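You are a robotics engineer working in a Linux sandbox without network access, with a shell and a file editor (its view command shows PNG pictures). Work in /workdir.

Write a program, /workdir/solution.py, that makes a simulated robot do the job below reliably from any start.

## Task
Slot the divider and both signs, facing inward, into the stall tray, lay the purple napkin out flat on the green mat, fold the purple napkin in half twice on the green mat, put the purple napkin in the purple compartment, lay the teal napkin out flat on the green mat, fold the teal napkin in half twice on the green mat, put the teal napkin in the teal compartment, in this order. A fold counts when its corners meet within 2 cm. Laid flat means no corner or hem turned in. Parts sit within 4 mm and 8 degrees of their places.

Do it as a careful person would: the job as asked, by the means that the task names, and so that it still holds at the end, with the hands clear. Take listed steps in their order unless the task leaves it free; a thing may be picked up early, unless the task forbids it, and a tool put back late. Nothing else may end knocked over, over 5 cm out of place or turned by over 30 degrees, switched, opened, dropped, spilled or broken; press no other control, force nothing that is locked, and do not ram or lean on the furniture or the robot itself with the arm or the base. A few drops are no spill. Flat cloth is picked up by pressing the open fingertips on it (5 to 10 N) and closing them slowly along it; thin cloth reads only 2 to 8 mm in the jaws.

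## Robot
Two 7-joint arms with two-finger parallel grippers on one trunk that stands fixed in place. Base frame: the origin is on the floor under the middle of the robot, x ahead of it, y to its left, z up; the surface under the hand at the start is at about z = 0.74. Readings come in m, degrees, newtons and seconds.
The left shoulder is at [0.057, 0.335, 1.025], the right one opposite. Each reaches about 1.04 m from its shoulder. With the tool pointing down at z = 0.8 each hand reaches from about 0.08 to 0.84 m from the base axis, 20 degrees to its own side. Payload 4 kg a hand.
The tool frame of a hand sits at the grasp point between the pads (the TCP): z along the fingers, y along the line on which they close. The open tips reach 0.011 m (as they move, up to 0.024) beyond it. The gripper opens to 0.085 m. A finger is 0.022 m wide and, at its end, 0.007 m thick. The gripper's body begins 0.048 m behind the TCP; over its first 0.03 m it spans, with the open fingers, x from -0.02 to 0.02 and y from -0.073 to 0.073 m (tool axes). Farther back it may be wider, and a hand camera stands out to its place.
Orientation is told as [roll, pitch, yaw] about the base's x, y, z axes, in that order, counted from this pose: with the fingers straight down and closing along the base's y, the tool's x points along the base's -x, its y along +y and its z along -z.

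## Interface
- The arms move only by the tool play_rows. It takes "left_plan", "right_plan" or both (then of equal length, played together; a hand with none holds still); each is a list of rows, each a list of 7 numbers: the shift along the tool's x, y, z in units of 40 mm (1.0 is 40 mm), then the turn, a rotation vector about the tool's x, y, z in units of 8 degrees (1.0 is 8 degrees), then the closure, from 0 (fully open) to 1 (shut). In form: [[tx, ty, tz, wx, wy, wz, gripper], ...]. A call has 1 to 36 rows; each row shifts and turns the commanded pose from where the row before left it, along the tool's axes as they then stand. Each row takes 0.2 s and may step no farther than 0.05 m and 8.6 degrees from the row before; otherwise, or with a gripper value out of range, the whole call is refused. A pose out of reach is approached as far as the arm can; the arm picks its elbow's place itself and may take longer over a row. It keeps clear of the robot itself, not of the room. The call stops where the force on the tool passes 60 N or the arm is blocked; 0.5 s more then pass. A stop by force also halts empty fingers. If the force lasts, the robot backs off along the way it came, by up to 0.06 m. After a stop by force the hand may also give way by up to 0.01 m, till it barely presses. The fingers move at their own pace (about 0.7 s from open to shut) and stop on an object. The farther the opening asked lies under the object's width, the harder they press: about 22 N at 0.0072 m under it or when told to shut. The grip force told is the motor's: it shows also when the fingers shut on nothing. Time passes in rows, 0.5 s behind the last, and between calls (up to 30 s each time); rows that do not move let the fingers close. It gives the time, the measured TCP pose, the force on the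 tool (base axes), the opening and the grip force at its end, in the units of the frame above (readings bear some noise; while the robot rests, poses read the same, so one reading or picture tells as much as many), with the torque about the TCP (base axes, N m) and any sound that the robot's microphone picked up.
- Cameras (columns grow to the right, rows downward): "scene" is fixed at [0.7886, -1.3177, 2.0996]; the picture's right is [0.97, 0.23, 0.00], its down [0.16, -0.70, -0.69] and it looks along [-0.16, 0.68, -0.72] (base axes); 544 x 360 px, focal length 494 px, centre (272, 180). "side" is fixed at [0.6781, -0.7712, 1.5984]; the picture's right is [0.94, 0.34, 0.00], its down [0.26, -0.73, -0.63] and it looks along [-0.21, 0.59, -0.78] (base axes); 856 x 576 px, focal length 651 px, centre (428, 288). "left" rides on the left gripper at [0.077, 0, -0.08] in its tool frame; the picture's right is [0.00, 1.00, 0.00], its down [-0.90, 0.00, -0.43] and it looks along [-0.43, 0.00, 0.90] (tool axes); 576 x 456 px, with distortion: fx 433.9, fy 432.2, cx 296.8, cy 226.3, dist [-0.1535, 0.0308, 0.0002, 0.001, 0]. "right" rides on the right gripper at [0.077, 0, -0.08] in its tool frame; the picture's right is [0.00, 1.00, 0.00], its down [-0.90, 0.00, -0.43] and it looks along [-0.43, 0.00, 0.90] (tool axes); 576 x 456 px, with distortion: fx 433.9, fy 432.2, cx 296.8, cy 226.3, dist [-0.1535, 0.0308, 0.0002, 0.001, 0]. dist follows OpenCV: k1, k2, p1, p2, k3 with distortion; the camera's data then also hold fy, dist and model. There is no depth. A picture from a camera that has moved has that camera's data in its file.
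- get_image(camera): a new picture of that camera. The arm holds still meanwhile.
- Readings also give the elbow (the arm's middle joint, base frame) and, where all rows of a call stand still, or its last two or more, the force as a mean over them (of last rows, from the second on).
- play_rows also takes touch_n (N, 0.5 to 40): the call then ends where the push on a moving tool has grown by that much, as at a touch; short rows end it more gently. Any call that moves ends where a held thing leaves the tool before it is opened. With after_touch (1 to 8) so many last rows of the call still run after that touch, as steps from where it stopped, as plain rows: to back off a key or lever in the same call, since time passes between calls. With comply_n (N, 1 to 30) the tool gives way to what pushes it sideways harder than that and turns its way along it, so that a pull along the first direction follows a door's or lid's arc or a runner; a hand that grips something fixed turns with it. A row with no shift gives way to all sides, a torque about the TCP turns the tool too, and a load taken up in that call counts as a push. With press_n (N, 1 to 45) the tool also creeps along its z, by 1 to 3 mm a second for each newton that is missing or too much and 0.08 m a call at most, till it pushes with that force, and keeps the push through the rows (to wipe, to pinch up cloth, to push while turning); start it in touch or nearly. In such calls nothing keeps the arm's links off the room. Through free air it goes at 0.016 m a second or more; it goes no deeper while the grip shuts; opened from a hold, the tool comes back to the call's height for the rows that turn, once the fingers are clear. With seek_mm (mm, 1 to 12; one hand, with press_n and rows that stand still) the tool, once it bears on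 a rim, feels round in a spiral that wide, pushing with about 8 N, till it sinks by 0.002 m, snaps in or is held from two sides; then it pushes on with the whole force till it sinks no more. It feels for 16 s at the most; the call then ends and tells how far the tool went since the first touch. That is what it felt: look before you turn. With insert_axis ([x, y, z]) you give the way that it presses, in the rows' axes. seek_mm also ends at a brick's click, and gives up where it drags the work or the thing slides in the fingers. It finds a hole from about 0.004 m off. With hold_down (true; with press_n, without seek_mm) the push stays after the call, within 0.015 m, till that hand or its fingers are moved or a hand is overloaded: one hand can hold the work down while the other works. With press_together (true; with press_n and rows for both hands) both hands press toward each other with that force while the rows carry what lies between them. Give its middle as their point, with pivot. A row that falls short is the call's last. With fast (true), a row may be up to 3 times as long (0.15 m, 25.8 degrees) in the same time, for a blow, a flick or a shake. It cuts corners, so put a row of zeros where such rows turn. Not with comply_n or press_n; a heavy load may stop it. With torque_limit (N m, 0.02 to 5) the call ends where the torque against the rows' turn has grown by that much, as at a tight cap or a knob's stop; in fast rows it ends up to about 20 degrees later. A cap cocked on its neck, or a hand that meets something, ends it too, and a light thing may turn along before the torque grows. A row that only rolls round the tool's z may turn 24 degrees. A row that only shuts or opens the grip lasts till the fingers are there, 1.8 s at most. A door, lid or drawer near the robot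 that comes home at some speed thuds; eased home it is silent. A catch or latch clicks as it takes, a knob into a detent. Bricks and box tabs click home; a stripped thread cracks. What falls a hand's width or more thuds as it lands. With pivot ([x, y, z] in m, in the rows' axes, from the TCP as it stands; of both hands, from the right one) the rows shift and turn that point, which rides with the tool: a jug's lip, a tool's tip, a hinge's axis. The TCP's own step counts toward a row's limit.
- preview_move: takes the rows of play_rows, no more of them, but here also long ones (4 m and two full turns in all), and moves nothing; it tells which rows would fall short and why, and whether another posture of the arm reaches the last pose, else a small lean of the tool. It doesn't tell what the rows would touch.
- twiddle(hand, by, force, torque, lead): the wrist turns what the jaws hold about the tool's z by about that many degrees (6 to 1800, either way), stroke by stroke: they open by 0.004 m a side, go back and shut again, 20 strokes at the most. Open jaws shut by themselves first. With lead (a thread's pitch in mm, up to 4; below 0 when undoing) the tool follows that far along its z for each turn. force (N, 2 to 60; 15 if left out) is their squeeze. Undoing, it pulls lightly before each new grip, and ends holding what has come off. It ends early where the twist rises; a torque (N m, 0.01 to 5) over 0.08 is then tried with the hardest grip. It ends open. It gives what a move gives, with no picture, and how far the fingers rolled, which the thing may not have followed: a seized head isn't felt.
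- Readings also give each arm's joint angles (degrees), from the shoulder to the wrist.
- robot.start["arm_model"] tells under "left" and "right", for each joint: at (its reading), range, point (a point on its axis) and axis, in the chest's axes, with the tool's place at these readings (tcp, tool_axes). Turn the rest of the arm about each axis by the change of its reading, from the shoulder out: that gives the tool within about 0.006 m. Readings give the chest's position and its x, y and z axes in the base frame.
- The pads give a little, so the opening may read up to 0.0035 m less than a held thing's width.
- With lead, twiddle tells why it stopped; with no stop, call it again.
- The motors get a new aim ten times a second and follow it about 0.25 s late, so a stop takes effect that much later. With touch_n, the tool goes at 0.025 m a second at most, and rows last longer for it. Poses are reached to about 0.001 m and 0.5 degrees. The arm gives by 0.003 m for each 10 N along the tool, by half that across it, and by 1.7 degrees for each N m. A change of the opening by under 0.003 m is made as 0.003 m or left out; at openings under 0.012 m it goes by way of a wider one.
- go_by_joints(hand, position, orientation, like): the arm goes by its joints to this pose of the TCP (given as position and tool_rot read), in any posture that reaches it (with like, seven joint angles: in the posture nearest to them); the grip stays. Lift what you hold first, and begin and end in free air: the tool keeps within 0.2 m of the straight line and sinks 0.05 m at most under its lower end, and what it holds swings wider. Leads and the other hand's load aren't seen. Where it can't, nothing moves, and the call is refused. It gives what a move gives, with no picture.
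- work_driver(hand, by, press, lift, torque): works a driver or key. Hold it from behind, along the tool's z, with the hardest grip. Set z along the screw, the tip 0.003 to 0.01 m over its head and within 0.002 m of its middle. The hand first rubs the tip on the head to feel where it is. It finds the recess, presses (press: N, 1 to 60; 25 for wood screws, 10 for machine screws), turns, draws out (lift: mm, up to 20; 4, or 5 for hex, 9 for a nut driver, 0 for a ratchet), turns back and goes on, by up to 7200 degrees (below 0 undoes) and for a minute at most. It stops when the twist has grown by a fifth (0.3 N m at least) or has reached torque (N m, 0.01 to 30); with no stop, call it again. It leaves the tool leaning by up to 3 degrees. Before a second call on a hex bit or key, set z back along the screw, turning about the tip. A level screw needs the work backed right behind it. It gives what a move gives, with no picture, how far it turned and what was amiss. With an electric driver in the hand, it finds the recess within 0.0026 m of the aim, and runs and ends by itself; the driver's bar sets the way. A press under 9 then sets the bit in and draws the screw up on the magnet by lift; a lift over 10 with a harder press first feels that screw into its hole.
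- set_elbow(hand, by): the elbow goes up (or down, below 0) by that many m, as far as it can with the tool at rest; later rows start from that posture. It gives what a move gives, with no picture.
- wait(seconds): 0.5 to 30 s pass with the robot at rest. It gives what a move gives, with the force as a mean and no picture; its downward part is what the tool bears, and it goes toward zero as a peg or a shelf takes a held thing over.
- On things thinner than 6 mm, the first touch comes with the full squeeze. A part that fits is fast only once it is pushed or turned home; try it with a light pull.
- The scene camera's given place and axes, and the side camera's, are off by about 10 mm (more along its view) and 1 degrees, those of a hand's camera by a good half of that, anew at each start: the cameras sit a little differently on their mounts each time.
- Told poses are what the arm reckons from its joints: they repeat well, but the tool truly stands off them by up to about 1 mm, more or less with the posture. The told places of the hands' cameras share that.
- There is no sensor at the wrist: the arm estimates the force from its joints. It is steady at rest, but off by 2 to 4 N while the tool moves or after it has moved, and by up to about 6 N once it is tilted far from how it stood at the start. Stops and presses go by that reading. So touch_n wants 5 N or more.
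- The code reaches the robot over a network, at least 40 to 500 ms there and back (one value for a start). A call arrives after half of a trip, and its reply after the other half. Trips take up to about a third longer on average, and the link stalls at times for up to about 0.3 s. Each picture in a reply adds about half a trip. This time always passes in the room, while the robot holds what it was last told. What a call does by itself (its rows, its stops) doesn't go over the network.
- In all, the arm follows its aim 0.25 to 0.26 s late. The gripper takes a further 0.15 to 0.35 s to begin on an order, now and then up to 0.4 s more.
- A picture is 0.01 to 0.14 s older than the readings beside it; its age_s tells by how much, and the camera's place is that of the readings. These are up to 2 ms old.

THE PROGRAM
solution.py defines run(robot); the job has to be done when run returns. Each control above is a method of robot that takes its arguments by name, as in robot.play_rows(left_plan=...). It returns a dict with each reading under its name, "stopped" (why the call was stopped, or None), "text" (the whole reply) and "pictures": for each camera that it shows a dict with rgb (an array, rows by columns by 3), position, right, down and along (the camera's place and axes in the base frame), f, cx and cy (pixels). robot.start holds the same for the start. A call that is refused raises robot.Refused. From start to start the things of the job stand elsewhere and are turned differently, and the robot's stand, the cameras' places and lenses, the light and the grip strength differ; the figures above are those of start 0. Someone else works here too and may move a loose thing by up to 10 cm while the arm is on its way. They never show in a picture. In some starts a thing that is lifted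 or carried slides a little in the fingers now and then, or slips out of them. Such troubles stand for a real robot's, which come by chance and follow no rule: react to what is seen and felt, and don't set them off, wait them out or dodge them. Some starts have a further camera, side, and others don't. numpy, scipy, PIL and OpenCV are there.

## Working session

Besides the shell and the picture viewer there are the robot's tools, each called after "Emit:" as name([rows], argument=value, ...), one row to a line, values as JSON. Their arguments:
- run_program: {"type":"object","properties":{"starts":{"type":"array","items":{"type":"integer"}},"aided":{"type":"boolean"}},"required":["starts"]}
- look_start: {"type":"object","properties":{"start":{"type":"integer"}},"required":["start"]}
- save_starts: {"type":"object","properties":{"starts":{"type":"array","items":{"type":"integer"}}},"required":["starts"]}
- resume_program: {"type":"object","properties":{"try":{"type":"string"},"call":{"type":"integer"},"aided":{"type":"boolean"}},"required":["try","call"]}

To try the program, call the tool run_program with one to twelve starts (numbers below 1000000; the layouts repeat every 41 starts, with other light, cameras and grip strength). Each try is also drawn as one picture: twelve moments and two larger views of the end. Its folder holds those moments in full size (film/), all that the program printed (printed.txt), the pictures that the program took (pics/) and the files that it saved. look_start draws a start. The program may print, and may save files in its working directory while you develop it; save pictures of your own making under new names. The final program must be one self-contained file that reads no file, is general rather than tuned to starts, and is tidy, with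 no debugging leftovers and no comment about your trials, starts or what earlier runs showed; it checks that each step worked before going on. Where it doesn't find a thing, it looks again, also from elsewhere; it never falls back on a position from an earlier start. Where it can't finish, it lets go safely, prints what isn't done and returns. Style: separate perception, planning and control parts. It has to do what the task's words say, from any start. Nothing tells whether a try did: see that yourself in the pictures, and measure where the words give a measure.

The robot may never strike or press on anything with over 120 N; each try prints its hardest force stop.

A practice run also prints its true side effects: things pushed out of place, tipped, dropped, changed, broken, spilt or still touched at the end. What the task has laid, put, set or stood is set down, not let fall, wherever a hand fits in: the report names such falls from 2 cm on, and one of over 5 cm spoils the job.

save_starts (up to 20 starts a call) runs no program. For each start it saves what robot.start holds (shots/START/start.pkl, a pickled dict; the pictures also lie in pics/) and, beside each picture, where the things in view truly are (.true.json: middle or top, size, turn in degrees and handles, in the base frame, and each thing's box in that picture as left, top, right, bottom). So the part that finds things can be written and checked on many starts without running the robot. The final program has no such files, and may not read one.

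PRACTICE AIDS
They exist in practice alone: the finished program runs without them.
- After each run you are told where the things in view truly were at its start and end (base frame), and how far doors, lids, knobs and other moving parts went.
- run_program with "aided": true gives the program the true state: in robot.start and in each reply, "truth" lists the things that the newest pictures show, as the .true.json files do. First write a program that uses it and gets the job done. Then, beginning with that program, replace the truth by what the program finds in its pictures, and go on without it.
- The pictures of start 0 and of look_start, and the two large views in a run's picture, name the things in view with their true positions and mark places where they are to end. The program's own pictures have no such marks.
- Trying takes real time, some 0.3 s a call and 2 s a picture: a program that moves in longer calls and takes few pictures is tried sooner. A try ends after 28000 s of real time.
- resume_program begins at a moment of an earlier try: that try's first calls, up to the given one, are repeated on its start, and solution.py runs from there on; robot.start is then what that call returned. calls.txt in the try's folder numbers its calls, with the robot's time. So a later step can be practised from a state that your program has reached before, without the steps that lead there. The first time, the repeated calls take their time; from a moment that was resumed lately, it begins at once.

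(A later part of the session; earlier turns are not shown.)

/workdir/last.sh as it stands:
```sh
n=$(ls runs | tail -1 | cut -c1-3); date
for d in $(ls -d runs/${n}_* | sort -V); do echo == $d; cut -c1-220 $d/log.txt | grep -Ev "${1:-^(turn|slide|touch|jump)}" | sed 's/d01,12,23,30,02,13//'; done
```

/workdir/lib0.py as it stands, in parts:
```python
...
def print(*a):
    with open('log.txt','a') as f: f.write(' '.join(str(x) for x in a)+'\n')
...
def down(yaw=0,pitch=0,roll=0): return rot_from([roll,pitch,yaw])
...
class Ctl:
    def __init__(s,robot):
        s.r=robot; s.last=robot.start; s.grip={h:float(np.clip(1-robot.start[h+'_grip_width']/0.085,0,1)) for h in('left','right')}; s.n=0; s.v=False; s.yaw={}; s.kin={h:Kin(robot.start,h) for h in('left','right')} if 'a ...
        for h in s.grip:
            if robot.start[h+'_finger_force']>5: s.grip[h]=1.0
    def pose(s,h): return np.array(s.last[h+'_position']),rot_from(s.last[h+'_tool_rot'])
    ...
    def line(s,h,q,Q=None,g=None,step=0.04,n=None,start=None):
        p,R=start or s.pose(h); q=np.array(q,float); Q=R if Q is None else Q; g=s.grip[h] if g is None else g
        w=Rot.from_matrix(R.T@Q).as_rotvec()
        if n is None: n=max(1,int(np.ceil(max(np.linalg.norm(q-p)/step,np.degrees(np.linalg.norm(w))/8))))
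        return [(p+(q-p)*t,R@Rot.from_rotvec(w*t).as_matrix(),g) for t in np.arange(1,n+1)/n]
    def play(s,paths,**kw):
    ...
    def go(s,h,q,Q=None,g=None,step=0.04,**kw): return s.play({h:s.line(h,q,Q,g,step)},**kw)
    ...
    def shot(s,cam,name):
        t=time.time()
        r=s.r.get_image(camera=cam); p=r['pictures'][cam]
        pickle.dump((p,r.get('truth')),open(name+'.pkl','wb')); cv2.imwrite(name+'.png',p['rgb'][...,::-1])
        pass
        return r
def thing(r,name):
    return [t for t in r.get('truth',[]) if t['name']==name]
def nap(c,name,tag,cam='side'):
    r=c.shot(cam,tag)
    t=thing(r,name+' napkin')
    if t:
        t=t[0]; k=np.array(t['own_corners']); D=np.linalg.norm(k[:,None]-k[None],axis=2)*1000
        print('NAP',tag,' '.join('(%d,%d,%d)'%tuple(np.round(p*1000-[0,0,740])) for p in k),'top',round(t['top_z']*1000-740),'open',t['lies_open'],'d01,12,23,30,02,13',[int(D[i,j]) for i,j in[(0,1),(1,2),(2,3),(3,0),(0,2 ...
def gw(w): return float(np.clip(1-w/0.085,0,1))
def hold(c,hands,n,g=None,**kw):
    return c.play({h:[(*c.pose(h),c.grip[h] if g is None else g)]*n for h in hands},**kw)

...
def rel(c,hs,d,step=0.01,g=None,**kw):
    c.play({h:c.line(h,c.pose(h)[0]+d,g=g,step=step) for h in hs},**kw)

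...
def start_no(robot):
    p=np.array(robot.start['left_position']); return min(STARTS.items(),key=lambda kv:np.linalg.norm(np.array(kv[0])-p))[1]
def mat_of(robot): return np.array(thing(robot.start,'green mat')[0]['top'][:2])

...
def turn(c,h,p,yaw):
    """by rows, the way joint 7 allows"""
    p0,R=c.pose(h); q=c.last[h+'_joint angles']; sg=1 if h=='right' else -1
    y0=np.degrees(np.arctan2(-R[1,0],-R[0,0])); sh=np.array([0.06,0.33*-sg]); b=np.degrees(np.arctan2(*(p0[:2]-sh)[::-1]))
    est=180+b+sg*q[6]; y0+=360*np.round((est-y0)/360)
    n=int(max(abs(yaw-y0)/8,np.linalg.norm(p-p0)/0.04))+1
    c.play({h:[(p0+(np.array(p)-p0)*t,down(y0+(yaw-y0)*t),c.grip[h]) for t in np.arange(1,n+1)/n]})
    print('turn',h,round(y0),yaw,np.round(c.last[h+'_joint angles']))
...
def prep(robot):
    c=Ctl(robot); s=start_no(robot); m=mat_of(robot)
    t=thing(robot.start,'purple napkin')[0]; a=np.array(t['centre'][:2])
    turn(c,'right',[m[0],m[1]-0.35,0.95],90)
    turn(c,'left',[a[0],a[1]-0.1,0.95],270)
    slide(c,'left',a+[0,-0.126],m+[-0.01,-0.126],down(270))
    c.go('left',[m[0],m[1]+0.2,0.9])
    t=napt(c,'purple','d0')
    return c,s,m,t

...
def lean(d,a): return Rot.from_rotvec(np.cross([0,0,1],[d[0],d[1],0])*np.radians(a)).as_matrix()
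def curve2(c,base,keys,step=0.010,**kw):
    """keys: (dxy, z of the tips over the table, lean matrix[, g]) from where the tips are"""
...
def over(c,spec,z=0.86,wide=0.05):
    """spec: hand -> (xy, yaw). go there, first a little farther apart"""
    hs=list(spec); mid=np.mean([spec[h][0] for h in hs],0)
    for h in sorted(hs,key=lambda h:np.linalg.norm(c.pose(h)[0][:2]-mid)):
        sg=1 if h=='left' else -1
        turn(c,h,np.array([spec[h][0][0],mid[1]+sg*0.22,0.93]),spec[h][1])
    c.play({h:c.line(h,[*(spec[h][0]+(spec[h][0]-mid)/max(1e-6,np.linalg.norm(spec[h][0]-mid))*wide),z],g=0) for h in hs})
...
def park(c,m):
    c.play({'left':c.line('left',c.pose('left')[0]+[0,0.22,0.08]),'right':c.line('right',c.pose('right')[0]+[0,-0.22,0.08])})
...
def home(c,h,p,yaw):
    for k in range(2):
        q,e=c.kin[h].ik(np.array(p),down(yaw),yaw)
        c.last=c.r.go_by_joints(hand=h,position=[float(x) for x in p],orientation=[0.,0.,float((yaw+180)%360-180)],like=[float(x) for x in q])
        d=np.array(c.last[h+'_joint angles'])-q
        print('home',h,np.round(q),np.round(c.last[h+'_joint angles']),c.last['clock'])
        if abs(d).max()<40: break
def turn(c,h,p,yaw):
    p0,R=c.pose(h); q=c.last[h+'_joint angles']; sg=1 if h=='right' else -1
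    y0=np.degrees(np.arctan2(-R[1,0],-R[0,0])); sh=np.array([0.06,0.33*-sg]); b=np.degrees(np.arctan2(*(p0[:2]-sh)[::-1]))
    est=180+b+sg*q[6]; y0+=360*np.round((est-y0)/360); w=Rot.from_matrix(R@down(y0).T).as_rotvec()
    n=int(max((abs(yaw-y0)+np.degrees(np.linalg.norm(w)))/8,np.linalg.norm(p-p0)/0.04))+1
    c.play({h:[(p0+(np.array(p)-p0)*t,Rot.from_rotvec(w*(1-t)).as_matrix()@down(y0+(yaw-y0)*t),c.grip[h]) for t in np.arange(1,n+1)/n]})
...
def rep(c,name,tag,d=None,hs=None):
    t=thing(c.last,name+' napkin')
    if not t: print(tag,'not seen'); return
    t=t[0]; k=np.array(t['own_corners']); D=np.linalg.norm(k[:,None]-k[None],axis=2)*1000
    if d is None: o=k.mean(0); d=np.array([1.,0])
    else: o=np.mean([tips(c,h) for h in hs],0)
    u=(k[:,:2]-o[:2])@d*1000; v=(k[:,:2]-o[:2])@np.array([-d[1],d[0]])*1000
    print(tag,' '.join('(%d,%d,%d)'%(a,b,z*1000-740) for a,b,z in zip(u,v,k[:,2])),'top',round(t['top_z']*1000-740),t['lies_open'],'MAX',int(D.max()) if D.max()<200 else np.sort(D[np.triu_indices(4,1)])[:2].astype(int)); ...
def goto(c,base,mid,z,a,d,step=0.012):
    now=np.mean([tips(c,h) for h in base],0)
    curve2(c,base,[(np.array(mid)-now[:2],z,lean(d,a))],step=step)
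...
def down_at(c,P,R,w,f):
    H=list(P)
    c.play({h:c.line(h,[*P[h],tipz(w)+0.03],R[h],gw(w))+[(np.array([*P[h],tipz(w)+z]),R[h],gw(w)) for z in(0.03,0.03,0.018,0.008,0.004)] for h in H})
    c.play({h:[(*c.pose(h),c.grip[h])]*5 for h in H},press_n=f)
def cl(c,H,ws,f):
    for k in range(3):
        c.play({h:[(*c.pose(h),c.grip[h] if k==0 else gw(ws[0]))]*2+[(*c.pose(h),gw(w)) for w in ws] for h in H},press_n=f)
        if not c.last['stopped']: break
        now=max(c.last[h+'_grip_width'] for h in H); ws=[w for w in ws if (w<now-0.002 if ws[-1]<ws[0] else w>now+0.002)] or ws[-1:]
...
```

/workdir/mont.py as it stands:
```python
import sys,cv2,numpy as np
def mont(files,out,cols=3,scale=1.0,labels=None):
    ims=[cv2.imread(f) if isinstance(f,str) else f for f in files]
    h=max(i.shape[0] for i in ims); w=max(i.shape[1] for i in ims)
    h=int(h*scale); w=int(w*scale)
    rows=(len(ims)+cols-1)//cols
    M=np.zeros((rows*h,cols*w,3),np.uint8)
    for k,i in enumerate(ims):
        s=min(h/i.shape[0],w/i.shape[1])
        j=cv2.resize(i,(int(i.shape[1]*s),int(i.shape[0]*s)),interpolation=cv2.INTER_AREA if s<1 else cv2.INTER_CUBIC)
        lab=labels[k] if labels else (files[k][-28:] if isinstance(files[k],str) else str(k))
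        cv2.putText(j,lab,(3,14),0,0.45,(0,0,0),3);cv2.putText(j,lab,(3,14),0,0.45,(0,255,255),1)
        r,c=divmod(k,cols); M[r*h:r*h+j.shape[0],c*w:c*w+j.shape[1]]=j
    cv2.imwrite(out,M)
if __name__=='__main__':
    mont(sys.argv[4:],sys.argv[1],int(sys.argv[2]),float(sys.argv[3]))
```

View /workdir/start0/pics/000_side.png

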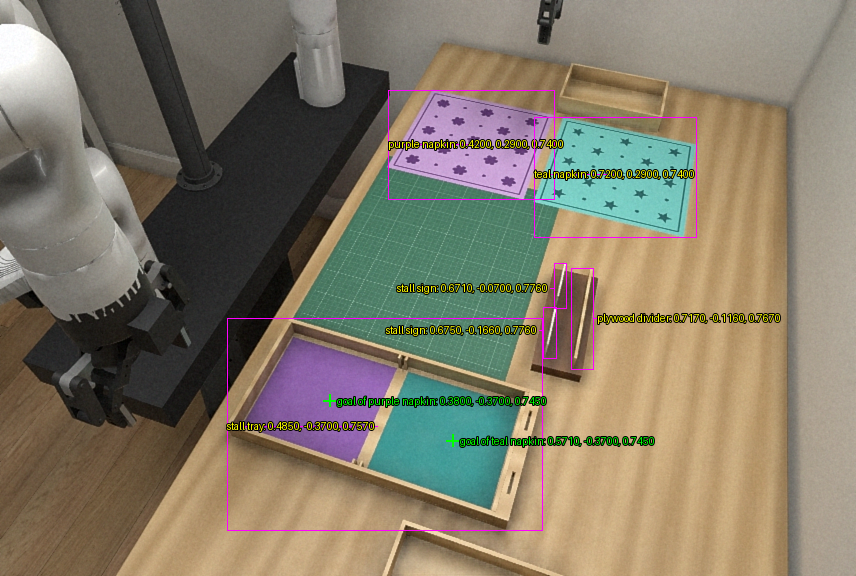

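```bash
cd /workdir && ./last.sh '^(turn|slide|touch|jump|home)' | head -150; ls runs/016_start5
```

```text
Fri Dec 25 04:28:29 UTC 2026
== runs/016_start0
NAP d0 (300,106,0) (300,-174,0) (580,-174,0) (580,106,0) top 0 open 1.0 [279, 279, 279, 279, 395, 395]
# purple ln 30 30 low
try 0 top 0
try 1 top 6
try 2 top 13
shut 12 [0.0, 0.0]
p1 hang (9,140,0) (14,-139,0) (248,-135,0) (242,144,0) top 16 0.86 MAX [233 234]
  w [0.0, 0.0]
p1  END (-229,139,0) (-224,-140,0) (9,-136,0) (3,143,0) top 16 0.86 MAX [233 234]
NAP p1e (319,96,0) (336,-183,0) (572,-170,0) (554,110,0) top 16 open 0.87  [279, 236, 280, 235, 367, 365]
FOLD1 (-126,132,0) (-109,-146,0) (126,-133,0) (108,146,0) top 16 0.87 MAX [235 236]
shut 31 [0.0017]
p2 hang (75,27,0) (118,18,0) (-24,51,25) (-29,56,33) top 163 0.21 MAX 156
  w [0.0017]
p2  END (-128,2,0) (-98,0,0) (-122,59,11) (-122,50,29) top 50 0.28 MAX 64
NAP p2e (382,23,0) (381,-7,0) (446,13,8) (436,14,22) top 45 open 0.29  [30, 68, 17, 59, 65, 62]
FOLD2 (-29,12,0) (-30,-17,0) (34,2,8) (24,3,22) top 45 0.29 MAX 68
shut 45 [0.0]
pinched (-29,12,0) (-30,-17,0) (34,2,8) (24,3,22) top 45 0.29 MAX 68
in (-451,1,0) (-421,0,0) (-441,65,8) (-442,55,22) top 45 0.29 MAX 68
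FINAL (-29,12,0) (-30,-17,0) (34,2,8) (24,3,22) top 45 0.29 MAX 68
[-0.009  0.343]
# teal in 30 34 high
NAP slid (327,48,0) (473,-171,0) (670,-11,0) (554,190,0) top 0 open 0.91 [263, 253, 232, 267, 348, 369]
try 0 top 0
try 1 top 0
try 2 top 13
shut 15 [0.0014, 0.0]
t1 hang (-8,187,11) (128,-20,0) (72,144,0) (-4,162,116) top 155 0.22 MAX [ 92 108]
  w [0.0007, 0.0]
t1  END (-135,201,1) (-103,-12,0) (-168,140,2) (-34,161,1) top 50 0.31 MAX [ 69 108]
NAP t1e (413,167,4) (447,-48,0) (387,105,1) (520,129,1) top 45 open 0.32  [217, 164, 135, 113, 67, 191]
FOLD1 (-28,78,4) (5,-136,0) (-54,16,1) (78,40,1) top 45 0.32 MAX [ 67 113]
shut 43 [0.0017]
t2 hang (-74,-50,86) (65,-32,0) (-80,-18,39) (-26,8,85) top 160 0.15 MAX 165
  w [0.0017]
t2  END (-100,-54,5) (-161,-9,0) (-116,-58,5) (-69,18,24) top 34 0.24 MAX 99
NAP t2e (478,-5,3) (526,54,0) (474,10,4) (554,-36,23) top 34 open 0.24  [76, 68, 94, 84, 15, 97]
FOLD2 (-30,-10,3) (18,48,0) (-34,4,4) (46,-41,23) top 34 0.24 MAX 97
shut 33 [0.0017]
pinched (-30,-5,2) (21,48,0) (-33,5,5) (42,-48,21) top 33 0.23 MAX 101
hang (-11,-61,20) (-68,-4,1) (-23,-65,6) (-33,-10,80) top 142 0.1 MAX 92
in (-115,-48,16) (-152,19,41) (-126,-56,19) (-57,2,31) top 41 0.23 MAX 97
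FINAL (-27,3,9) (41,38,38) (-37,12,11) (24,-53,27) top 38 0.23 MAX 94
[-0.019  0.008]
== runs/016_start2
NAP d0 (250,106,0) (250,-174,0) (530,-174,0) (530,106,0) top 0 open 1.0 [279, 280, 279, 280, 395, 395]
# purple in 30 34 high
try 0 top 16
shut 20 [0.0016, 0.0016]
p1 hang (14,139,36) (-13,-137,34) (13,-138,30) (20,139,35) top 165 0.12 MAX [ 6 27]
  w [0.0016, 0.0016]
p1  END (-123,141,1) (-123,-138,1) (-124,-139,0) (-118,140,0) top 20 0.5 MAX [1 5]
NAP p1e (375,107,1) (375,-173,1) (374,-174,0) (379,106,0) top 12 open 0.51  [279, 1, 280, 4, 281, 279]
FOLD1 (0,140,1) (0,-139,1) (-1,-140,0) (3,139,0) top 12 0.51 MAX [1 4]
shut 22 [0.0016]
p2 hang (-33,-64,34) (18,-44,25) (84,-11,0) (64,54,0) top 162 0.16 MAX 157
  w [0.0016]
p2  END (-125,-59,0) (-126,-38,3) (-159,0,0) (-129,76,7) top 58 0.26 MAX 136
NAP p2e (269,19,1) (290,19,2) (338,49,0) (412,24,3) top 54 open 0.28  [21, 56, 78, 143, 75, 122]
FOLD2 (-58,-8,1) (-37,-8,2) (10,21,0) (84,-3,3) top 54 0.28 MAX 143
shut 56 [0.002]
pinched (-68,-13,6) (-45,-13,8) (21,28,0) (91,-2,2) top 56 0.27 MAX 160
hang (-7,-101,40) (26,-50,13) (-15,-47,11) (-42,18,35) top 159 0.14 MAX 125
in (-83,-74,24) (-124,-52,16) (-151,13,35) (-91,57,13) top 49 0.23 MAX 132
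FINAL (-61,-29,24) (-39,11,15) (27,40,36) (72,-22,11) top 47 0.24 MAX 134
[-0.021 -0.007]
# teal ln 34 49 low
NAP slid (224,-6,0) (412,-189,0) (596,-19,0) (426,178,0) top 0 open 0.95 [262, 250, 260, 273, 372, 367]
try 0 top 10
shut 24 [0.0012, 0.0]
t1 hang (35,145,0) (124,-62,0) (98,173,0) (-18,158,170) top 170 0.3 MAX [ 68 178]
  w [0.0008, 0.0]
t1  END (-191,148,13) (-113,-61,9) (-127,173,0) (28,121,21) top 32 0.33 MAX [ 69 165]
NAP t1e (322,120,14) (391,-92,16) (387,141,0) (544,88,26) top 29 open 0.35  [222, 233, 167, 224, 69, 236]
FOLD1 (-89,55,14) (-20,-156,16) (-24,76,0) (133,23,26) top 29 0.35 MAX [ 69 167]
shut 31 [0.002]
[288] r [0.4576, 0.1028, 0.9035] [-0.2, -0.2, 179.9] F [1.8, 0.4, 0.8] w 0.002 err 0.0042 
t2 hang (-86,-13,85) (111,-85,8) (-7,66,78) (16,69,119) top 161 0.19 MAX [ 47 112]
  w [0.002]
t2  END (-4,45,56) (-130,-97,5) (-98,15,14) (-17,73,3) top 59 0.2 MAX [ 61 100]
NAP t2e (535,-92,64) (387,19,8) (500,-6,12) (558,-90,0) top 64 open 0.21  [193, 115, 102, 68, 106, 202]
FOLD2 (39,-49,64) (-108,61,8) (4,36,12) (63,-47,0) top 64 0.21 MAX [ 68 102]
shut 61 [0.0]
pinched (39,-50,61) (-108,60,9) (4,36,12) (63,-46,0) top 61 0.21 MAX [ 65 101]
in (-335,12,61) (-446,-135,9) (-422,-22,12) (-339,35,0) top 61 0.21 MAX [ 65 101]
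FINAL (39,-50,61) (-108,60,9) (4,36,12) (63,-46,0) top 61 0.21 MAX [ 65 101]
[-0.04   0.331]
== runs/016_start5
NAP d0 (300,155,0) (300,-125,0) (580,-124,0) (580,156,0) top 0 open 1.0 [280, 280, 280, 280, 395, 396]
# purple in 30 49 high
try 0 top 14
shut 18 [0.0016, 0.0016]
p1 hang (-22,140,34) (-19,-137,35) (-5,-138,29) (-12,136,29) top 166 0.11 MAX [11 15]
  w [0.0016, 0.0016]
p1  END (-123,139,1) (-120,-140,1) (-123,-140,0) (-123,139,0) top 18 0.5 MAX [1 3]
NAP p1e (426,155,1) (429,-125,1) (426,-125,0) (427,155,0) top 17 open 0.5  [280, 3, 280, 1, 280, 280]
FOLD1 (-1,140,1) (2,-140,1) (-1,-140,0) (0,140,0) top 17 0.5 MAX [1 3]
shut 32 [0.0016]
p2 hang (0,-64,39) (15,-52,24) (6,-57,21) (-3,-55,26) top 161 0.08 MAX 25
  w [0.0016]
p2  END (-105,-71,2) (-113,-57,0) (-119,-59,1) (-117,-58,1) top 36 0.24 MAX 18
NAP p2e (308,50,7) (321,58,0) (319,64,1) (320,62,1) top 30 open 0.24  [16, 6, 2, 18, 18, 4]
FOLD2 (-9,-8,7) (4,0,0) (2,5,1) (3,3,1) top 30 0.24 MAX 18
shut 31 [0.002]
pinched (-9,-6,2) (6,-1,0) (0,3,1) (1,2,1) top 31 0.2 MAX 16
hang (-12,-55,41) (12,-34,29) (7,-33,23) (-3,-34,27) top 153 0.11 MAX 34
in (-86,-70,8) (-94,-58,5) (-99,-63,6) (-99,-56,6) top 34 0.21 MAX 19
FINAL (-8,-7,6) (3,0,5) (-1,5,6) (5,4,6) top 34 0.21 MAX 18
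[ 0.003 -0.023]
# teal ln 30 30 low
NAP slid (310,154,0) (335,-116,0) (595,-113,0) (585,167,0) top 0 open 0.98 [271, 260, 280, 275, 390, 377]
try 0 top 16
shut 14 [0.0, 0.0]
t1 hang (16,138,0) (49,-131,0) (270,-129,0) (262,150,0) top 16 0.86 MAX [221 246]
  w [0.0, 0.0]
t1  END (-223,139,0) (-190,-130,0) (30,-128,0) (22,151,0) top 16 0.86 MAX [221 246]
NAP t1e (326,154,0) (359,-116,0) (580,-114,0) (572,166,0) top 16 open 0.85  [272, 221, 280, 246, 369, 353]
FOLD1 (-133,131,0) (-100,-138,0) (120,-136,0) (112,143,0) top 16 0.85 MAX [221 246]
shut 31 [0.0]
t2 hang (28,-200,0) (297,-164,0) (273,58,0) (34,43,0) top 30 0.79 MAX [224 239]
  w [0.0]
t2  END (-211,-201,0) (57,-165,0) (33,57,0) (-205,42,0) top 30 0.79 MAX [224 239]
NAP t2e (335,155,0) (368,-114,0) (592,-93,0) (581,146,0) top 29 open 0.8  [271, 224, 239, 246, 357, 336]
FOLD2 (-133,131,0) (-100,-137,0) (123,-116,0) (111,122,0) top 29 0.8 MAX [224 239]
shut 30 [0.0008]
pinched (-128,136,0) (-100,-134,0) (110,-120,0) (117,118,0) top 30 0.76 MAX [211 239]
in (-519,-228,0) (-248,-200,0) (-262,11,0) (-501,17,0) top 30 0.77 MAX [212 239]
FINAL (-128,136,0) (-100,-134,0) (111,-120,0) (117,118,0) top 30 0.77 MAX [212 239]
[-0.105  0.325]
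== runs/016_start6
NAP d0 (251,106,0) (251,-174,0) (531,-174,0) (531,106,0) top 0 open 1.0 [279, 280, 279, 280, 395, 395]
# purple ln 30 34 low
try 0 top 10
shut 12 [0.0016, 0.0]
p1 hang (0,128,25) (-8,-149,53) (5,-135,21) (20,140,27) top 159 0.1 MAX [23 37]
  w [0.0016, 0.0]
p1  END (-114,173,0) (-183,-97,0) (-207,-76,0) (-103,183,0) top 16 0.5 MAX [14 31]
NAP p1e (384,139,1) (314,-132,0) (291,-111,0) (395,149,0) top 16 open 0.5  [279, 31, 280, 14, 266, 292]
FOLD1 (38,127,1) (-31,-143,0) (-54,-122,0) (49,137,0) top 16 0.5 MAX [14 31]
shut 36 [0.0016]
p2 hang (-30,-68,43) (-13,-35,21) (153,-22,0) (-9,62,0) top 158 0.23 MAX 194
  w [0.0016]
p2  END (-113,-67,0) (-125,-31,15) (-54,-27,0) (-186,96,15) top 55 0.28 MAX 181
NAP p2e (254,2,0) (292,20,10) (300,-51,0) (436,79,19) top 43 open 0.28  [43, 72, 189, 198, 70, 155]
FOLD2 (-66,-10,0) (-28,7,10) (-20,-63,0) (115,66,19) top 43 0.28 MAX 198
[130] r [0.3807, -0.1019, 0.7653] [-0.2, 0.0, -179.9] F [-2.4, 1.4, -0.4] w 0.0037 err 0.0025 stopped in row 13 (right hand): the held thing left the tool; the comm
shut 51 [0.0016]
calls.txt
film
film.png
log.txt
p1e.pkl
p1e.png
p1h.pkl
p1h.png
p2e.pkl
p2e.png
p2h.pkl
p2h.png
p_20.pkl
p_20.png
p_21.pkl
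p_21.png
p_22.pkl
p_22.png
p_30.pkl
p_30.png
p_31.pkl
p_31.png
p_32.pkl
p_32.png
p_33.pkl
p_33.png
p_l0.pkl
p_l0.png
p_l10.pkl
p_l10.png
p_r10.pkl
p_r10.png
pics
printed.txt
solution.py
t0.pkl
t0.png
t1e.pkl
t1e.png
t1h.pkl
t1h.png
t2e.pkl
t2e.png
t2h.pkl
t2h.png
t_20.pkl
t_20.png
t_21.pkl
t_21.png
t_22.pkl
t_22.png
t_30.pkl
t_30.png
t_31.pkl
t_31.png
t_32.pkl
t_32.png
t_33.pkl
t_33.png
t_l0.pkl
t_l0.png
t_l10.pkl
t_l10.png
t_r10.pkl
t_r10.png
```

```bash
cd /workdir/runs/016_start5 && python3 ../../mont.py ../../v/a.jpg 4 0.8 p_l0.png p_l10.png p_r10.png p1e.png p_20.png p_21.png p_22.png p2e.png p_30.png p_32.png p_33.png p1h.png
```

```text
(no output)
```

View /workdir/v/a.jpg

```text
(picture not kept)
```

```bash
cd /workdir && cat ex10.py; for d in runs/013_*; do echo == $d; grep -Ev '^(turn|slide|touch|jump|home|close)' $d/log.txt | cut -c1-130; done | head -120
```

```text
TR={'A':(25,25,0.15,0.09,0.008),'B':(0,20,0.15,0.09,0.008),'C':(25,25,0.09,0.07,0.008),'D':(25,25,0.15,0.09,0.035),'E':(50,50,0.15,0.09,0.008),'F':(50,50,0.09,0.07,0.02)}
@safe
def run(robot):
    c,s,m,t=prep(robot); x,y,_=t['centre']; n='purple'; ctr=np.array([x,y])
    two,w2,order={5:(1,.07,'ABCDA'),26:(1,.07,'BDCAB'),6:(1,.06,'DCBAD'),2:(0,.07,'AEFDA'),30:(0,.07,'EAFDE'),0:(0,.06,'FDAEF')}[s]
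    d=np.array([1.,0]); e=np.array([0,1.]); spec={'left':(ctr+e*0.118,270),'right':(ctr-e*0.118,90)}
    over(c,spec,wide=0)
    base={h:down(spec[h][1]) for h in spec}
    if not grab(c,{h:(spec[h][0],base[h]) for h in spec},f=6): return
    lay2(c,base,d,'d',n,rv=2,back=0.11)
    park(c,m); t=rep(c,n,'fold1')
    k=np.array(t['own_corners'])[:,:2]; ctr=k.mean(0)+d*0.06
    d2=np.array([0,-1.])
    if two:
        spec={'left':(ctr-d*0.047,0),'right':(ctr+d*0.047,180)}; sp={'left':-d,'right':d}; spl=7
        over(c,spec)
    else:
        spec={'right':(ctr-d*0.005,180)}; sp={'right':d}; spl=0; turn(c,'right',np.array([*ctr,0.9]),180)
    base={h:lean(sp[h],spl)@down(spec[h][1]) for h in spec}; H=list(base)
    if not grab(c,{h:(spec[h][0],base[h]) for h in spec},w2,f=6): return
    K=lambda s,z,a:(d2*s,z,lean(d2,a))
    for i,tr in enumerate(order):
        a0,a1,r1,r2,step=TR[tr]
        curve2(c,base,[K(0,0.06,0),K(0,0.15,0)],step=0.015)
        goto(c,base,[ctr[0],m[1]+0.19],0.15,a0,d2,step=0.02); hold(c,H,3)
        t=rep(c,n,tr+' hang',d2,H); L=0.15-(np.mean([k[2] for k in t['own_corners']])-0.74)
        if i==0: c.shot('side','e2')
        curve2(c,base,[K(0,L+0.012,a0),K(r1,L-0.035,(a0+a1)/2)],step=step); rep(c,n,tr+'  mid',d2,H)
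        curve2(c,base,[K(r2,0.008,a1)],step=step); rep(c,n,tr+'  END',d2,H)
    c.shot('right','e4')
    rel(c,H,[0,0,0],g=gw(0.014)); rel(c,H,[*(d2*0.04),0.0],step=0.006)
    curve2(c,base,[K(0,0.04,a1/2),K(0,0.12,0)],step=0.03)
    if two: park(c,m)
    t=inspect(c,n,'e7'); rep(c,n,'fold2')
    ctr=np.array(t['centre'][:2]); H=['right']
    if not grab(c,{'right':(ctr,down(180))},0.085 if s%2==0 else 0.06,f=6): return
    w=0.085 if s%2==0 else 0.06
    rep(c,n,'pinched'); g=np.array(thing(robot.start,'purple compartment')[0]['top'][:2])
    c.go('right',[*ctr,0.89],step=0.015); c.go('right',[*g,0.89],step=0.025); rep(c,n,'carried',d2,H); c.shot('side','f1'); c.shot('right','f2')
    c.go('right',[*g,0.775],step=0.015); hold(c,H,5,press_n=5); rep(c,n,'set')
    close(c,H,list(np.arange(0.013,w,0.004))+[w],5); c.shot('right','f3')
    c.go('right',[*g,0.92]); c.shot('right','f4'); rep(c,n,'final')
== runs/013_start0
NAP d0 (300,105,0) (301,-175,0) (581,-174,0) (580,106,0) top 0 open 1.0 [280, 280, 280, 280, 395, 395]
NAP d2 (321,106,37) (324,-171,35) (329,-171,26) (336,107,33) top 157 open 0.06 d01,12,23,30,02,13 [277, 10, 278, 15, 277, 278]
L 0.109 [0.002, 0.0017]
NAP d3 (371,107,3) (361,-171,4) (354,-170,0) (376,109,0) top 117 open 0.17 [278, 8, 279, 6, 277, 280]
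NAP d4 (370,108,1) (364,-171,1) (356,-169,0) (369,110,0) top 29 open 0.39 d01,12,23,30,02,13 [279, 8, 279, 2, 277, 281]
NAP d5 (370,108,1) (364,-171,1) (356,-169,0) (369,110,0) top 27 open 0.41 d01,12,23,30,02,13 [279, 8, 279, 2, 277, 281]
NAP d6 (371,108,1) (364,-171,1) (356,-169,0) (369,110,0) top 16 open 0.43 d01,12,23,30,02,13 [279, 8, 279, 3, 277, 281]
fold1 (6,138,1) (-1,-140,1) (-9,-138,0) (4,140,0) top 16 0.43 MAX [3 8]
F hang (-32,-63,58) (-17,-46,37) (-17,-54,36) (-18,-49,39) top 165 0.09 MAX 30
F  mid (-75,-60,5) (-82,-44,0) (-84,-52,0) (-88,-46,0) top 87 0.16 MAX 19
F  END (-101,-62,2) (-110,-46,0) (-111,-53,1) (-115,-48,1) top 32 0.2 MAX 19
D hang (-28,-56,49) (-6,-41,34) (-4,-49,34) (-14,-47,34) top 169 0.08 MAX 30
D  mid (-73,-59,4) (-75,-45,0) (-79,-52,0) (-85,-49,0) top 97 0.15 MAX 16
D  END (-101,-61,2) (-102,-46,0) (-104,-53,1) (-112,-51,1) top 29 0.19 MAX 15
A hang (-28,-55,49) (-12,-46,42) (-12,-54,41) (-15,-45,34) top 171 0.08 MAX 22
A  mid (-76,-59,3) (-73,-49,1) (-79,-53,0) (-87,-48,0) top 94 0.15 MAX 15
A  END (-102,-60,2) (-99,-49,0) (-104,-52,1) (-113,-49,1) top 30 0.19 MAX 15
E hang (-30,-60,55) (-15,-51,47) (-14,-58,46) (-18,-48,38) top 166 0.09 MAX 24
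E  mid (-77,-60,2) (-77,-50,0) (-82,-56,0) (-90,-48,0) top 83 0.16 MAX 17
E  END (-103,-61,2) (-104,-50,0) (-107,-55,1) (-115,-49,1) top 29 0.18 MAX 17
F hang (-36,-60,54) (-18,-49,44) (-27,-57,44) (-28,-48,38) top 164 0.08 MAX 23
F  mid (-77,-61,3) (-77,-50,0) (-82,-55,0) (-91,-48,0) top 86 0.15 MAX 19
F  END (-103,-62,2) (-105,-50,0) (-107,-56,1) (-116,-49,1) top 26 0.19 MAX 18
NAP e7 (361,99,2) (373,100,0) (368,103,1) (375,112,1) top 24 open 0.19 d01,12,23,30,02,13 [12, 5, 11, 19, 8, 12]
fold2 (-8,-4,2) (3,-3,0) (-1,0,1) (5,8,1) top 24 0.19 MAX 19
pinched (-4,0,18) (0,-6,0) (-2,3,1) (7,3,8) top 36 0.09 MAX 19
carried (-40,-41,115) (-16,-37,88) (-24,-37,88) (-28,-31,89) top 159 0.08 MAX 36
set (1,0,40) (-4,-10,10) (-2,3,5) (6,7,5) top 41 0.08 MAX 36
final (-10,16,32) (-1,-19,5) (0,-1,5) (12,2,5) top 47 0.11 MAX 45
== runs/013_start2
NAP d0 (248,105,0) (249,-175,0) (528,-175,0) (528,105,0) top 0 open 1.0 [280, 279, 279, 280, 395, 395]
NAP d2 (279,104,35) (270,-175,37) (283,-172,28) (284,103,32) top 158 open 0.07 d01,12,23,30,02,13 [279, 16, 275, 5, 276, 278]
L 0.107 [0.0016, 0.0016]
NAP d3 (315,105,2) (310,-174,4) (304,-170,0) (339,106,0) top 117 open 0.18 [279, 8, 278, 24, 275, 281]
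NAP d4 (316,106,0) (312,-174,1) (304,-169,0) (326,109,0) top 30 open 0.41 d01,12,23,30,02,13 [280, 9, 278, 10, 275, 283]
NAP d5 (315,106,1) (313,-174,1) (304,-169,0) (326,109,0) top 36 open 0.44 d01,12,23,30,02,13 [280, 10, 278, 11, 275, 283]
NAP d6 (319,107,1) (312,-173,1) (304,-168,0) (327,110,0) top 14 open 0.45 d01,12,23,30,02,13 [280, 9, 278, 8, 275, 283]
fold1 (3,137,1) (-3,-142,1) (-11,-137,0) (11,141,0) top 14 0.45 MAX [8 9]
A hang (-33,-62,60) (7,-57,44) (7,-63,47) (-24,-49,48) top 174 0.08 MAX 44
A  mid (-76,-56,2) (-70,-61,0) (-80,-60,0) (-84,-42,0) top 89 0.17 MAX 23
A  END (-101,-52,1) (-100,-52,0) (-105,-55,1) (-107,-38,1) top 33 0.19 MAX 17
E hang (-30,-66,65) (9,-51,41) (-6,-65,51) (-18,-53,52) top 175 0.1 MAX 49
E  mid (-72,-60,2) (-81,-54,0) (-78,-64,0) (-83,-45,0) top 87 0.17 MAX 19
E  END (-98,-60,1) (-105,-52,0) (-103,-62,1) (-106,-45,1) top 32 0.21 MAX 17
F hang (-26,-65,63) (5,-55,43) (-2,-66,52) (-18,-50,52) top 175 0.1 MAX 39
F  mid (-74,-60,3) (-79,-58,0) (-77,-68,0) (-84,-46,0) top 86 0.18 MAX 23
F  END (-98,-60,1) (-104,-54,0) (-101,-65,0) (-106,-46,1) top 32 0.2 MAX 19
D hang (-24,-62,56) (2,-55,42) (1,-68,48) (-18,-47,46) top 173 0.07 MAX 31
D  mid (-73,-62,2) (-77,-56,0) (-74,-68,1) (-80,-48,0) top 91 0.16 MAX 20
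D  END (-101,-57,2) (-103,-49,2) (-101,-62,1) (-105,-43,2) top 32 0.2 MAX 19
A hang (-24,-61,56) (0,-53,42) (-7,-67,48) (-17,-46,46) top 174 0.07 MAX 29
A  mid (-72,-62,2) (-76,-55,0) (-73,-68,1) (-80,-47,0) top 90 0.16 MAX 22
A  END (-101,-57,1) (-103,-48,0) (-99,-62,0) (-105,-43,1) top 31 0.2 MAX 19
NAP e7 (317,14,1) (326,17,0) (311,14,0) (331,19,1) top 21 open 0.21 d01,12,23,30,02,13 [9, 15, 20, 14, 6, 5]
fold2 (-4,-2,1) (4,1,0) (-10,-2,0) (9,2,1) top 21 0.21 MAX 20
pinched (-2,2,6) (2,-1,0) (-9,0,1) (8,-2,1) top 39 0.09 MAX 18
carried (-32,-51,109) (-23,-46,99) (-27,-59,103) (-22,-41,101) top 160 0.08 MAX 18
set (-1,6,7) (2,-7,5) (-10,0,5) (7,0,6) top 47 0.09 MAX 18
final (-2,10,9) (4,-9,5) (-9,-2,6) (8,1,5) top 46 0.12 MAX 21
== runs/013_start26
NAP d0 (300,155,0) (300,-125,0) (580,-124,0) (580,156,0) top 0 open 1.0 [280, 280, 280, 280, 395, 396]
NAP d2 (335,156,38) (330,-120,35) (331,-126,41) (335,152,33) top 160 open 0.08 d01,12,23,30,02,13 [276, 8, 278, 6, 282, 272]
L 0.102 [0.0015, 0.0015]
NAP d3 (388,157,2) (384,-120,0) (399,-126,1) (386,153,0) top 120 open 0.1 [277, 16, 279, 4, 283, 273]
NAP d4 (384,155,0) (374,-121,8) (399,-128,0) (387,151,0) top 32 open 0.38 d01,12,23,30,02,13 [276, 27, 279, 5, 283, 272]
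NAP d5 (382,155,0) (368,-122,9) (398,-128,0) (388,151,0) top 35 open 0.39 d01,12,23,30,02,13 [277, 31, 279, 7, 283, 273]
NAP d6 (400,168,0) (354,-105,11) (398,-128,0) (393,152,0) top 19 open 0.43 d01,12,23,30,02,13 [277, 50, 280, 17, 296, 260]
fold1 (13,146,0) (-32,-126,11) (11,-149,0) (6,130,0) top 19 0.43 MAX [17 50]
[86] l [0.402, 0.0205, 0.7629] [0.0, -7.4, 0.0] F [0.8, 1.7, 0.6] w 0.0533 err 0.005 stopped in row 6 (right hand): the held thing
[86] r [0.493, 0.0221, 0.7617] [0.1, -6.8, 179.6] F [0.4, -0.5, -0.4] w 0.0529 err 0.0048 stopped in row 6 (right hand): the held 
[109] r [0.4934, 0.0219, 0.9095] [0.2, -7.2, -180.0] F [1.4, 0.2, -1.2] w 0.0015 err 0.0044 
B hang (-21,-46,47) (18,-97,65) (37,-64,33) (2,-48,54) top 173 0.12 MAX 67
B  mid (-87,-53,5) (-40,-104,0) (-97,-63,0) (-74,-51,12) top 88 0.18 MAX 70
B  END (-106,-57,3) (-75,-102,3) (-117,-64,0) (-92,-57,4) top 29 0.23 MAX 56
D hang (-31,-45,50) (0,-94,62) (-10,-58,28) (-24,-51,58) top 170 0.08 MAX 59
D  mid (-81,-53,2) (-43,-101,0) (-95,-62,0) (-69,-53,3) top 86 0.18 MAX 65
D  END (-106,-54,2) (-78,-98,1) (-121,-60,0) (-93,-55,3) top 28 0.22 MAX 57
C hang (-27,-42,49) (1,-93,62) (-13,-57,27) (-21,-51,58) top 170 0.08 MAX 60
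C  mid (-86,-51,3) (-47,-98,0) (-100,-59,0) (-73,-51,7) top 86 0.18 MAX 65
C  END (-107,-52,4) (-76,-98,2) (-121,-59,0) (-94,-52,4) top 29 0.22 MAX 59
A hang (-29,-43,48) (-7,-91,61) (-16,-57,27) (-26,-50,58) top 169 0.08 MAX 54
A  mid (-86,-52,4) (-46,-98,0) (-101,-59,0) (-74,-50,7) top 85 0.18 MAX 67
A  END (-106,-54,5) (-74,-99,1) (-120,-60,0) (-93,-53,5) top 29 0.22 MAX 60
B hang (-25,-46,47) (-6,-94,66) (-9,-58,28) (-16,-50,55) top 173 0.08 MAX 55
B  mid (-88,-49,4) (-47,-96,0) (-102,-54,0) (-75,-47,7) top 87 0.17 MAX 69
B  END (-107,-52,6) (-76,-98,2) (-121,-57,0) (-93,-52,5) top 30 0.21 MAX 60
NAP e7 (392,66,7) (347,40,0) (389,84,0) (395,57,6) top 20 open 0.23 d01,12,23,30,02,13 [52, 60, 28, 9, 19, 51]
fold2 (11,4,7) (-33,-21,0) (8,22,0) (14,-4,6) top 20 0.23 MAX 60
pinched (21,4,3) (-33,-18,0) (2,19,0) (9,-6,1) top 34 0.11 MAX 59
[219] r [0.4378, 0.0022, 0.8858] [-0.1, 0.2, -179.9] F [0.1, 0.0, 0.3] w 0.0037 err 0.0044 
carried (-29,-32,123) (-15,-84,115) (-9,-48,84) (-14,-42,115) top 160 0.09 MAX 54
set (19,5,18) (-33,-24,5) (6,21,7) (8,-2,7) top 39 0.1 MAX 62
final (16,18,16) (-32,-31,5) (4,11,5) (10,1,9) top 42 0.12 MAX 70
== runs/013_start30
NAP d0 (250,105,0) (250,-175,0) (530,-175,0) (530,105,0) top 0 open 1.0 [279, 280, 279, 280, 395, 395]
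NAP d2 (272,102,35) (273,-171,34) (288,-171,28) (278,103,35) top 158 open 0.09 d01,12,23,30,02,13 [273, 16, 274, 6, 273, 274]
L 0.107 [0.0016, 0.0016]
NAP d3 (323,102,0) (317,-173,3) (312,-170,0) (327,104,0) top 116 open 0.15 [275, 6, 274, 4, 272, 277]
NAP d4 (320,105,1) (314,-174,1) (315,-170,0) (327,107,0) top 30 open 0.4 d01,12,23,30,02,13 [279, 4, 277, 7, 275, 281]
NAP d5 (319,105,0) (314,-174,1) (314,-170,0) (327,107,0) top 28 open 0.41 d01,12,23,30,02,13 [279, 4, 277, 8, 275, 281]
NAP d6 (321,107,0) (316,-173,0) (314,-170,0) (327,107,0) top 15 open 0.43 d01,12,23,30,02,13 [280, 3, 277, 6, 277, 280]
fold1 (2,139,0) (-3,-139,0) (-5,-138,0) (7,139,0) top 15 0.43 MAX [2 5]
E hang (-22,-47,54) (10,-52,43) (8,-58,45) (-13,-42,48) top 173 0.1 MAX 35
E  mid (-83,-49,0) (-75,-58,1) (-78,-59,0) (-84,-42,0) top 88 0.16 MAX 18
E  END (-106,-48,6) (-106,-51,6) (-104,-58,8) (-107,-43,4) top 26 0.2 MAX 15
A hang (-17,-46,48) (-2,-49,41) (-4,-58,44) (-8,-41,43) top 173 0.08 MAX 18
A  mid (-81,-48,0) (-77,-50,1) (-78,-57,1) (-80,-41,0) top 94 0.15 MAX 16
A  END (-106,-48,3) (-104,-47,2) (-103,-57,3) (-106,-42,2) top 31 0.19 MAX 15
F hang (-17,-46,51) (-1,-47,39) (0,-57,43) (-14,-41,46) top 172 0.09 MAX 21
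F  mid (-81,-43,0) (-80,-50,2) (-78,-59,4) (-81,-40,0) top 91 0.16 MAX 19
F  END (-107,-49,1) (-108,-49,0) (-103,-61,1) (-108,-43,1) top 27 0.2 MAX 18
D hang (-16,-46,47) (-4,-47,39) (-5,-58,43) (-7,-40,43) top 172 0.08 MAX 18
D  mid (-83,-47,0) (-79,-48,1) (-77,-59,3) (-81,-42,0) top 93 0.15 MAX 17
D  END (-106,-50,1) (-105,-46,1) (-100,-61,0) (-107,-45,1) top 30 0.19 MAX 17
E hang (-22,-47,50) (-1,-43,38) (-3,-59,44) (-19,-41,45) top 170 0.09 MAX 24
E  mid (-81,-47,0) (-82,-44,1) (-77,-59,4) (-81,-39,1) top 90 0.16 MAX 20
E  END (-106,-53,0) (-108,-47,1) (-100,-63,0) (-107,-44,1) top 26 0.19 MAX 20
NAP e7 (329,24,1) (331,24,0) (316,17,0) (334,24,1) top 17 open 0.2 d01,12,23,30,02,13 [2, 16, 19, 5, 14, 3]
fold2 (1,1,1) (3,1,0) (-11,-5,0) (6,1,1) top 17 0.2 MAX 19
```

```bash
cd /workdir && cat > ex14.py <<'EOF'
SG={'left':1,'right':-1}; YW={'left':270,'right':90}
SS=[1,3,4,8,9,10,11,13,14,17,18,19]
def sq(c,n,tag):
    t=thing(c.last,n+' napkin')
    if not t: print(tag,'unseen'); return
    k=np.array(t[0]['own_corners'])[:,:2]; e=[np.linalg.norm(k[i]-k[(i+1)%4])*1000 for i in range(4)]; d=k[3]-k[0]+k[2]-k[1]
    print(tag,np.round(k.mean(0)-mat_of(c.r),3),'rot %.1f'%np.degrees(np.arctan2(d[1],d[0])),np.round(e).astype(int),t[0]['lies_open']); return k
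def shut(c,H,w,f): cl(c,H,list(np.arange(w-0.004,0.003,-0.004))+[0,0],f)
def ramp(c,base,d,start,L,r1,r2,a,name,tag,step=0.012):
    H=list(base); K=lambda s,z,a:(d*s,z,lean(d,a))
    curve2(c,base,[K(0,0.06,0),K(0,L+0.022,0)],step=0.015)
    goto(c,base,start,L+0.022,a,d,step=0.02); hold(c,H,2)
    w=[c.last[h+'_grip_width'] for h in H]
    if min(w)<0.001: print('  w',w)
    curve2(c,base,[K(0,L+0.008,a),K(r1,L-0.04,a),K(r1+r2,0.008,a)],step=step); rep(c,name,tag+'  END',d,H)
    rel(c,H,[0,0,0],g=gw(0.014)); rel(c,H,[*(d*0.025),0.004],step=0.006)
    curve2(c,base,[K(0.005,0.04,a/2),K(0,0.13,0)],step=0.03)
@safe
def run(robot):
    c=Ctl(robot); s=start_no(robot); m=mat_of(robot); X=np.array([1.,0]); Y=np.array([0,1.]); i=SS.index(s)
    a=np.array(thing(robot.start,'purple napkin')[0]['centre'][:2])
    home(c,'right',[m[0]+0.1,m[1]-0.3,1.08],90); home(c,'left',[a[0]+0.13,a[1],1.08],270)
    c.shot('right','cr0'); c.shot('left','cl0'); c.shot('scene','cs0')
    turn(c,'right',np.array([m[0]+0.1,m[1]-0.15,0.98]),180); c.shot('right','cr1')
    turn(c,'right',np.array([m[0]+0.05,m[1]-0.15,1.0]),250); c.shot('right','cr2')
    turn(c,'right',np.array([m[0],m[1]-0.35,1.0]),90)
    turn(c,'left',np.array([m[0]+0.1,m[1]+0.2,0.98]),170); c.shot('left','cl1')
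    turn(c,'left',np.array([a[0]+0.03,a[1]-0.1,0.96]),270); c.shot('left','cl2')
    for j,n in enumerate(('purple','teal')):
        F=(i+2*j)%4; V=(i//4+i%4*0+j*(1+i%2)+ (i%4==3))%4; tr=('high','low')[(i//2+j)%2]
        V=[0,1,2,3,1,2,3,0,2,3,0,1][i] if j==0 else [1,2,3,0,2,3,0,1,3,0,1,2][i]
        print('#',n,'F',F,'V',V,tr); N=n[0]
        T=lambda:thing(c.last,n+' napkin')[0]; top=lambda:round(T()['top_z']*1000-740)
        if n=='teal':
            turn(c,'left',np.array([m[0]+0.2,m[1]+0.325,0.95]),180); c.shot('left','t00')
            a=np.array(T()['centre'][:2]); ins=(0.008,0.013)[i%2]; R=lean(X,10)@down(180); off=X*(-0.14+ins-0.0087)
            down_at(c,{'left':a+off},{'left':R},0.085,5)
            c.play({'left':[(*c.pose('left'),0)]*4+c.line('left',[*(np.array([m[0]-0.0,a[1]])+off),c.pose('left')[0][2]],R,step=0.012)},press_n=5)
            rel(c,['left'],[0,0,0.06],step=0.04); k=sq(c,n,'leg1')
            turn(c,'left',np.array([m[0],a[1]-0.1,0.9]),270)
        c.shot('left',N+'01'); a=np.array(T()['centre'][:2])
        down_at(c,{'left':a-Y*0.127},{'left':down(270)},0.085,5)
        c.play({'left':[(*c.pose('left'),0)]*4+c.line('left',[m[0]-0.01,m[1]-0.127,c.pose('left')[0][2]],step=0.012)},press_n=5)
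        rel(c,['left'],[0,0,0.06],step=0.04); c.go('left',[m[0],m[1]+0.1,1.0]); c.shot('left',N+'02'); sq(c,n,'slid')
        ctr=np.array(T()['centre'][:2]); H=['left','right']; w=[0.042,0.055,0.030,0.056][F]
        over(c,{h:(ctr+Y*0.118*SG[h],YW[h]) for h in H},wide=0)
        base={h:down(YW[h]) for h in H}; P={h:ctr+Y*0.118*SG[h] for h in H}
        down_at(c,P,base,w,6)
        if F!=3: c.play({h:[(*c.pose(h),c.grip[h])]*2+c.line(h,c.pose(h)[0]+[0,-SG[h]*0.005,0],n=3) for h in H},press_n=6)
        cl(c,H,[w-0.004,w-0.008,w-0.012,w-0.012,w-0.012],6); t1=top(); c.shot('left',N+'_l1'); c.shot('right',N+'_r1')
        if F==2:
            rel(c,H,[0,0,0.025],step=0.02); w=0.046; down_at(c,P,base,w,6); shut(c,H,w,6)
        else: shut(c,H,w-0.012,6)
        print('top',t1,top(),[c.last[h+'_grip_width'] for h in H]); c.shot('left',N+'_l2'); c.shot('right',N+'_r2')
        if F==2: w=0.058
        ramp(c,base,X,[m[0]-0.14,m[1]],0.14-w/2+0.006,0.13,0.11,22,n,N+'1')
        park(c,m); k=np.array(T()['centre'][:2]); turn(c,'right',np.array([*k,0.93]),180); rel(c,['right'],[0,0,0],g=0); c.shot('right',N+'1e'); t=rep(c,n,'FOLD1')
        if t['lies_open']>0.6 or t['lies_open']<0.38: print('bad fold'); return
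        k=np.array(t['own_corners'])[:,:2]; o=np.argsort(k[:,1]); e=k[o[2:]].mean(0)-k[o[:2]].mean(0); e/=np.linalg.norm(e); u=np.array([e[1],-e[0]])
        yaw=180+np.degrees(np.arctan2(-e[0],e[1])); w=[0.055,0.055,0.07,0.055][V]
        if V<3:
            H=['right']; P={'right':k.mean(0)+u*[0.06,0.038,0.05][V]}; B={'right':down(yaw)}; base={'right':down(180)}
        else:
            H=['left','right']; P={'left':k.mean(0)+u*0.02,'right':k.mean(0)+u*0.112}
            over(c,{'left':(P['left'],0),'right':(P['right'],180)})
            base={'left':lean(-X,7)@down(0),'right':lean(X,7)@down(180)}; B={h:Rot.from_euler('z',yaw-180,degrees=True).as_matrix()@base[h] for h in H}
            P={'left':P['left']+u*0.009,'right':P['right']-u*0.009}; P={'left':P['left']-u*0.008,'right':P['right']+u*0.008}
        down_at(c,P,B,w,8); shut(c,H,w,8); print('top',top(),[c.last[h+'_grip_width'] for h in H]); c.shot('right',N+'_22')
        g=np.array(thing(robot.start,n+' compartment')[0]['top'][:2]); x=m[0]+0.03
        ramp(c,base,-Y,[x,m[1]+0.17],0.14-w/2+0.006,0.13,0.11,30,n,N+'2')
        if V==3: park(c,m)
        k=np.array(T()['centre'][:2]); turn(c,'right',np.array([*k,0.9]),180); rel(c,['right'],[0,0,0],g=0); c.shot('right',N+'2e'); t=rep(c,n,'FOLD2')
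        H=['right']; base={'right':down(180)}
        k=np.array(t['own_corners'])[:,:2].mean(0); P=k+[0.06,-0.113]; w=0.04
        down_at(c,{'right':P},base,w,6); c.shot('right',N+'_30')
        shut(c,H,w,6); print('top',top(),[c.last[h+'_grip_width'] for h in H])
        d=-Y; gx=g[0]-0.008
        if tr=='low':
            goto(c,base,P+d*0.02,0.055,15,d); goto(c,base,[gx,g[1]+0.13],0.06,15,d); goto(c,base,[gx,g[1]+0.0],0.06,15,d)
        else:
            goto(c,base,P,0.15,0,d); goto(c,base,[gx,g[1]+0.14],0.135,15,d,step=0.02); goto(c,base,[gx,g[1]+0.07],0.12,15,d); goto(c,base,[gx,g[1]+0.01],0.06,15,d)
        goto(c,base,[gx,g[1]-0.025],0.045,15,d); goto(c,base,[gx,g[1]-0.048],0.014,8,d)
        rel(c,H,[0,0,0],g=gw(0.014)); goto(c,base,[gx,g[1]-0.052],0.06,0,d)
        c.go('right',[g[0]-0.01,g[1],0.93],down(180),0); c.shot('right',N+'_33'); t=rep(c,n,'FINAL'); print(np.round(np.array(t['centre'][:2])-g,3))
        turn(c,'right',np.array([m[0],m[1]-0.35,1.0]),90)
EOF
cat lib0.py ex14.py > solution.py; python3 -c "
import pickle;s=pickle.load(open('shots/0/start.pkl','rb'));print(s['arm_model']['right']['range'])"
```

```text
[[-175.0, 175.0], [-126.0, 126.0], [-175.0, 175.0], [2.0, 145.0], [-175.0, 175.0], [-117.0, 117.0], [-175.0, 175.0]]
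```

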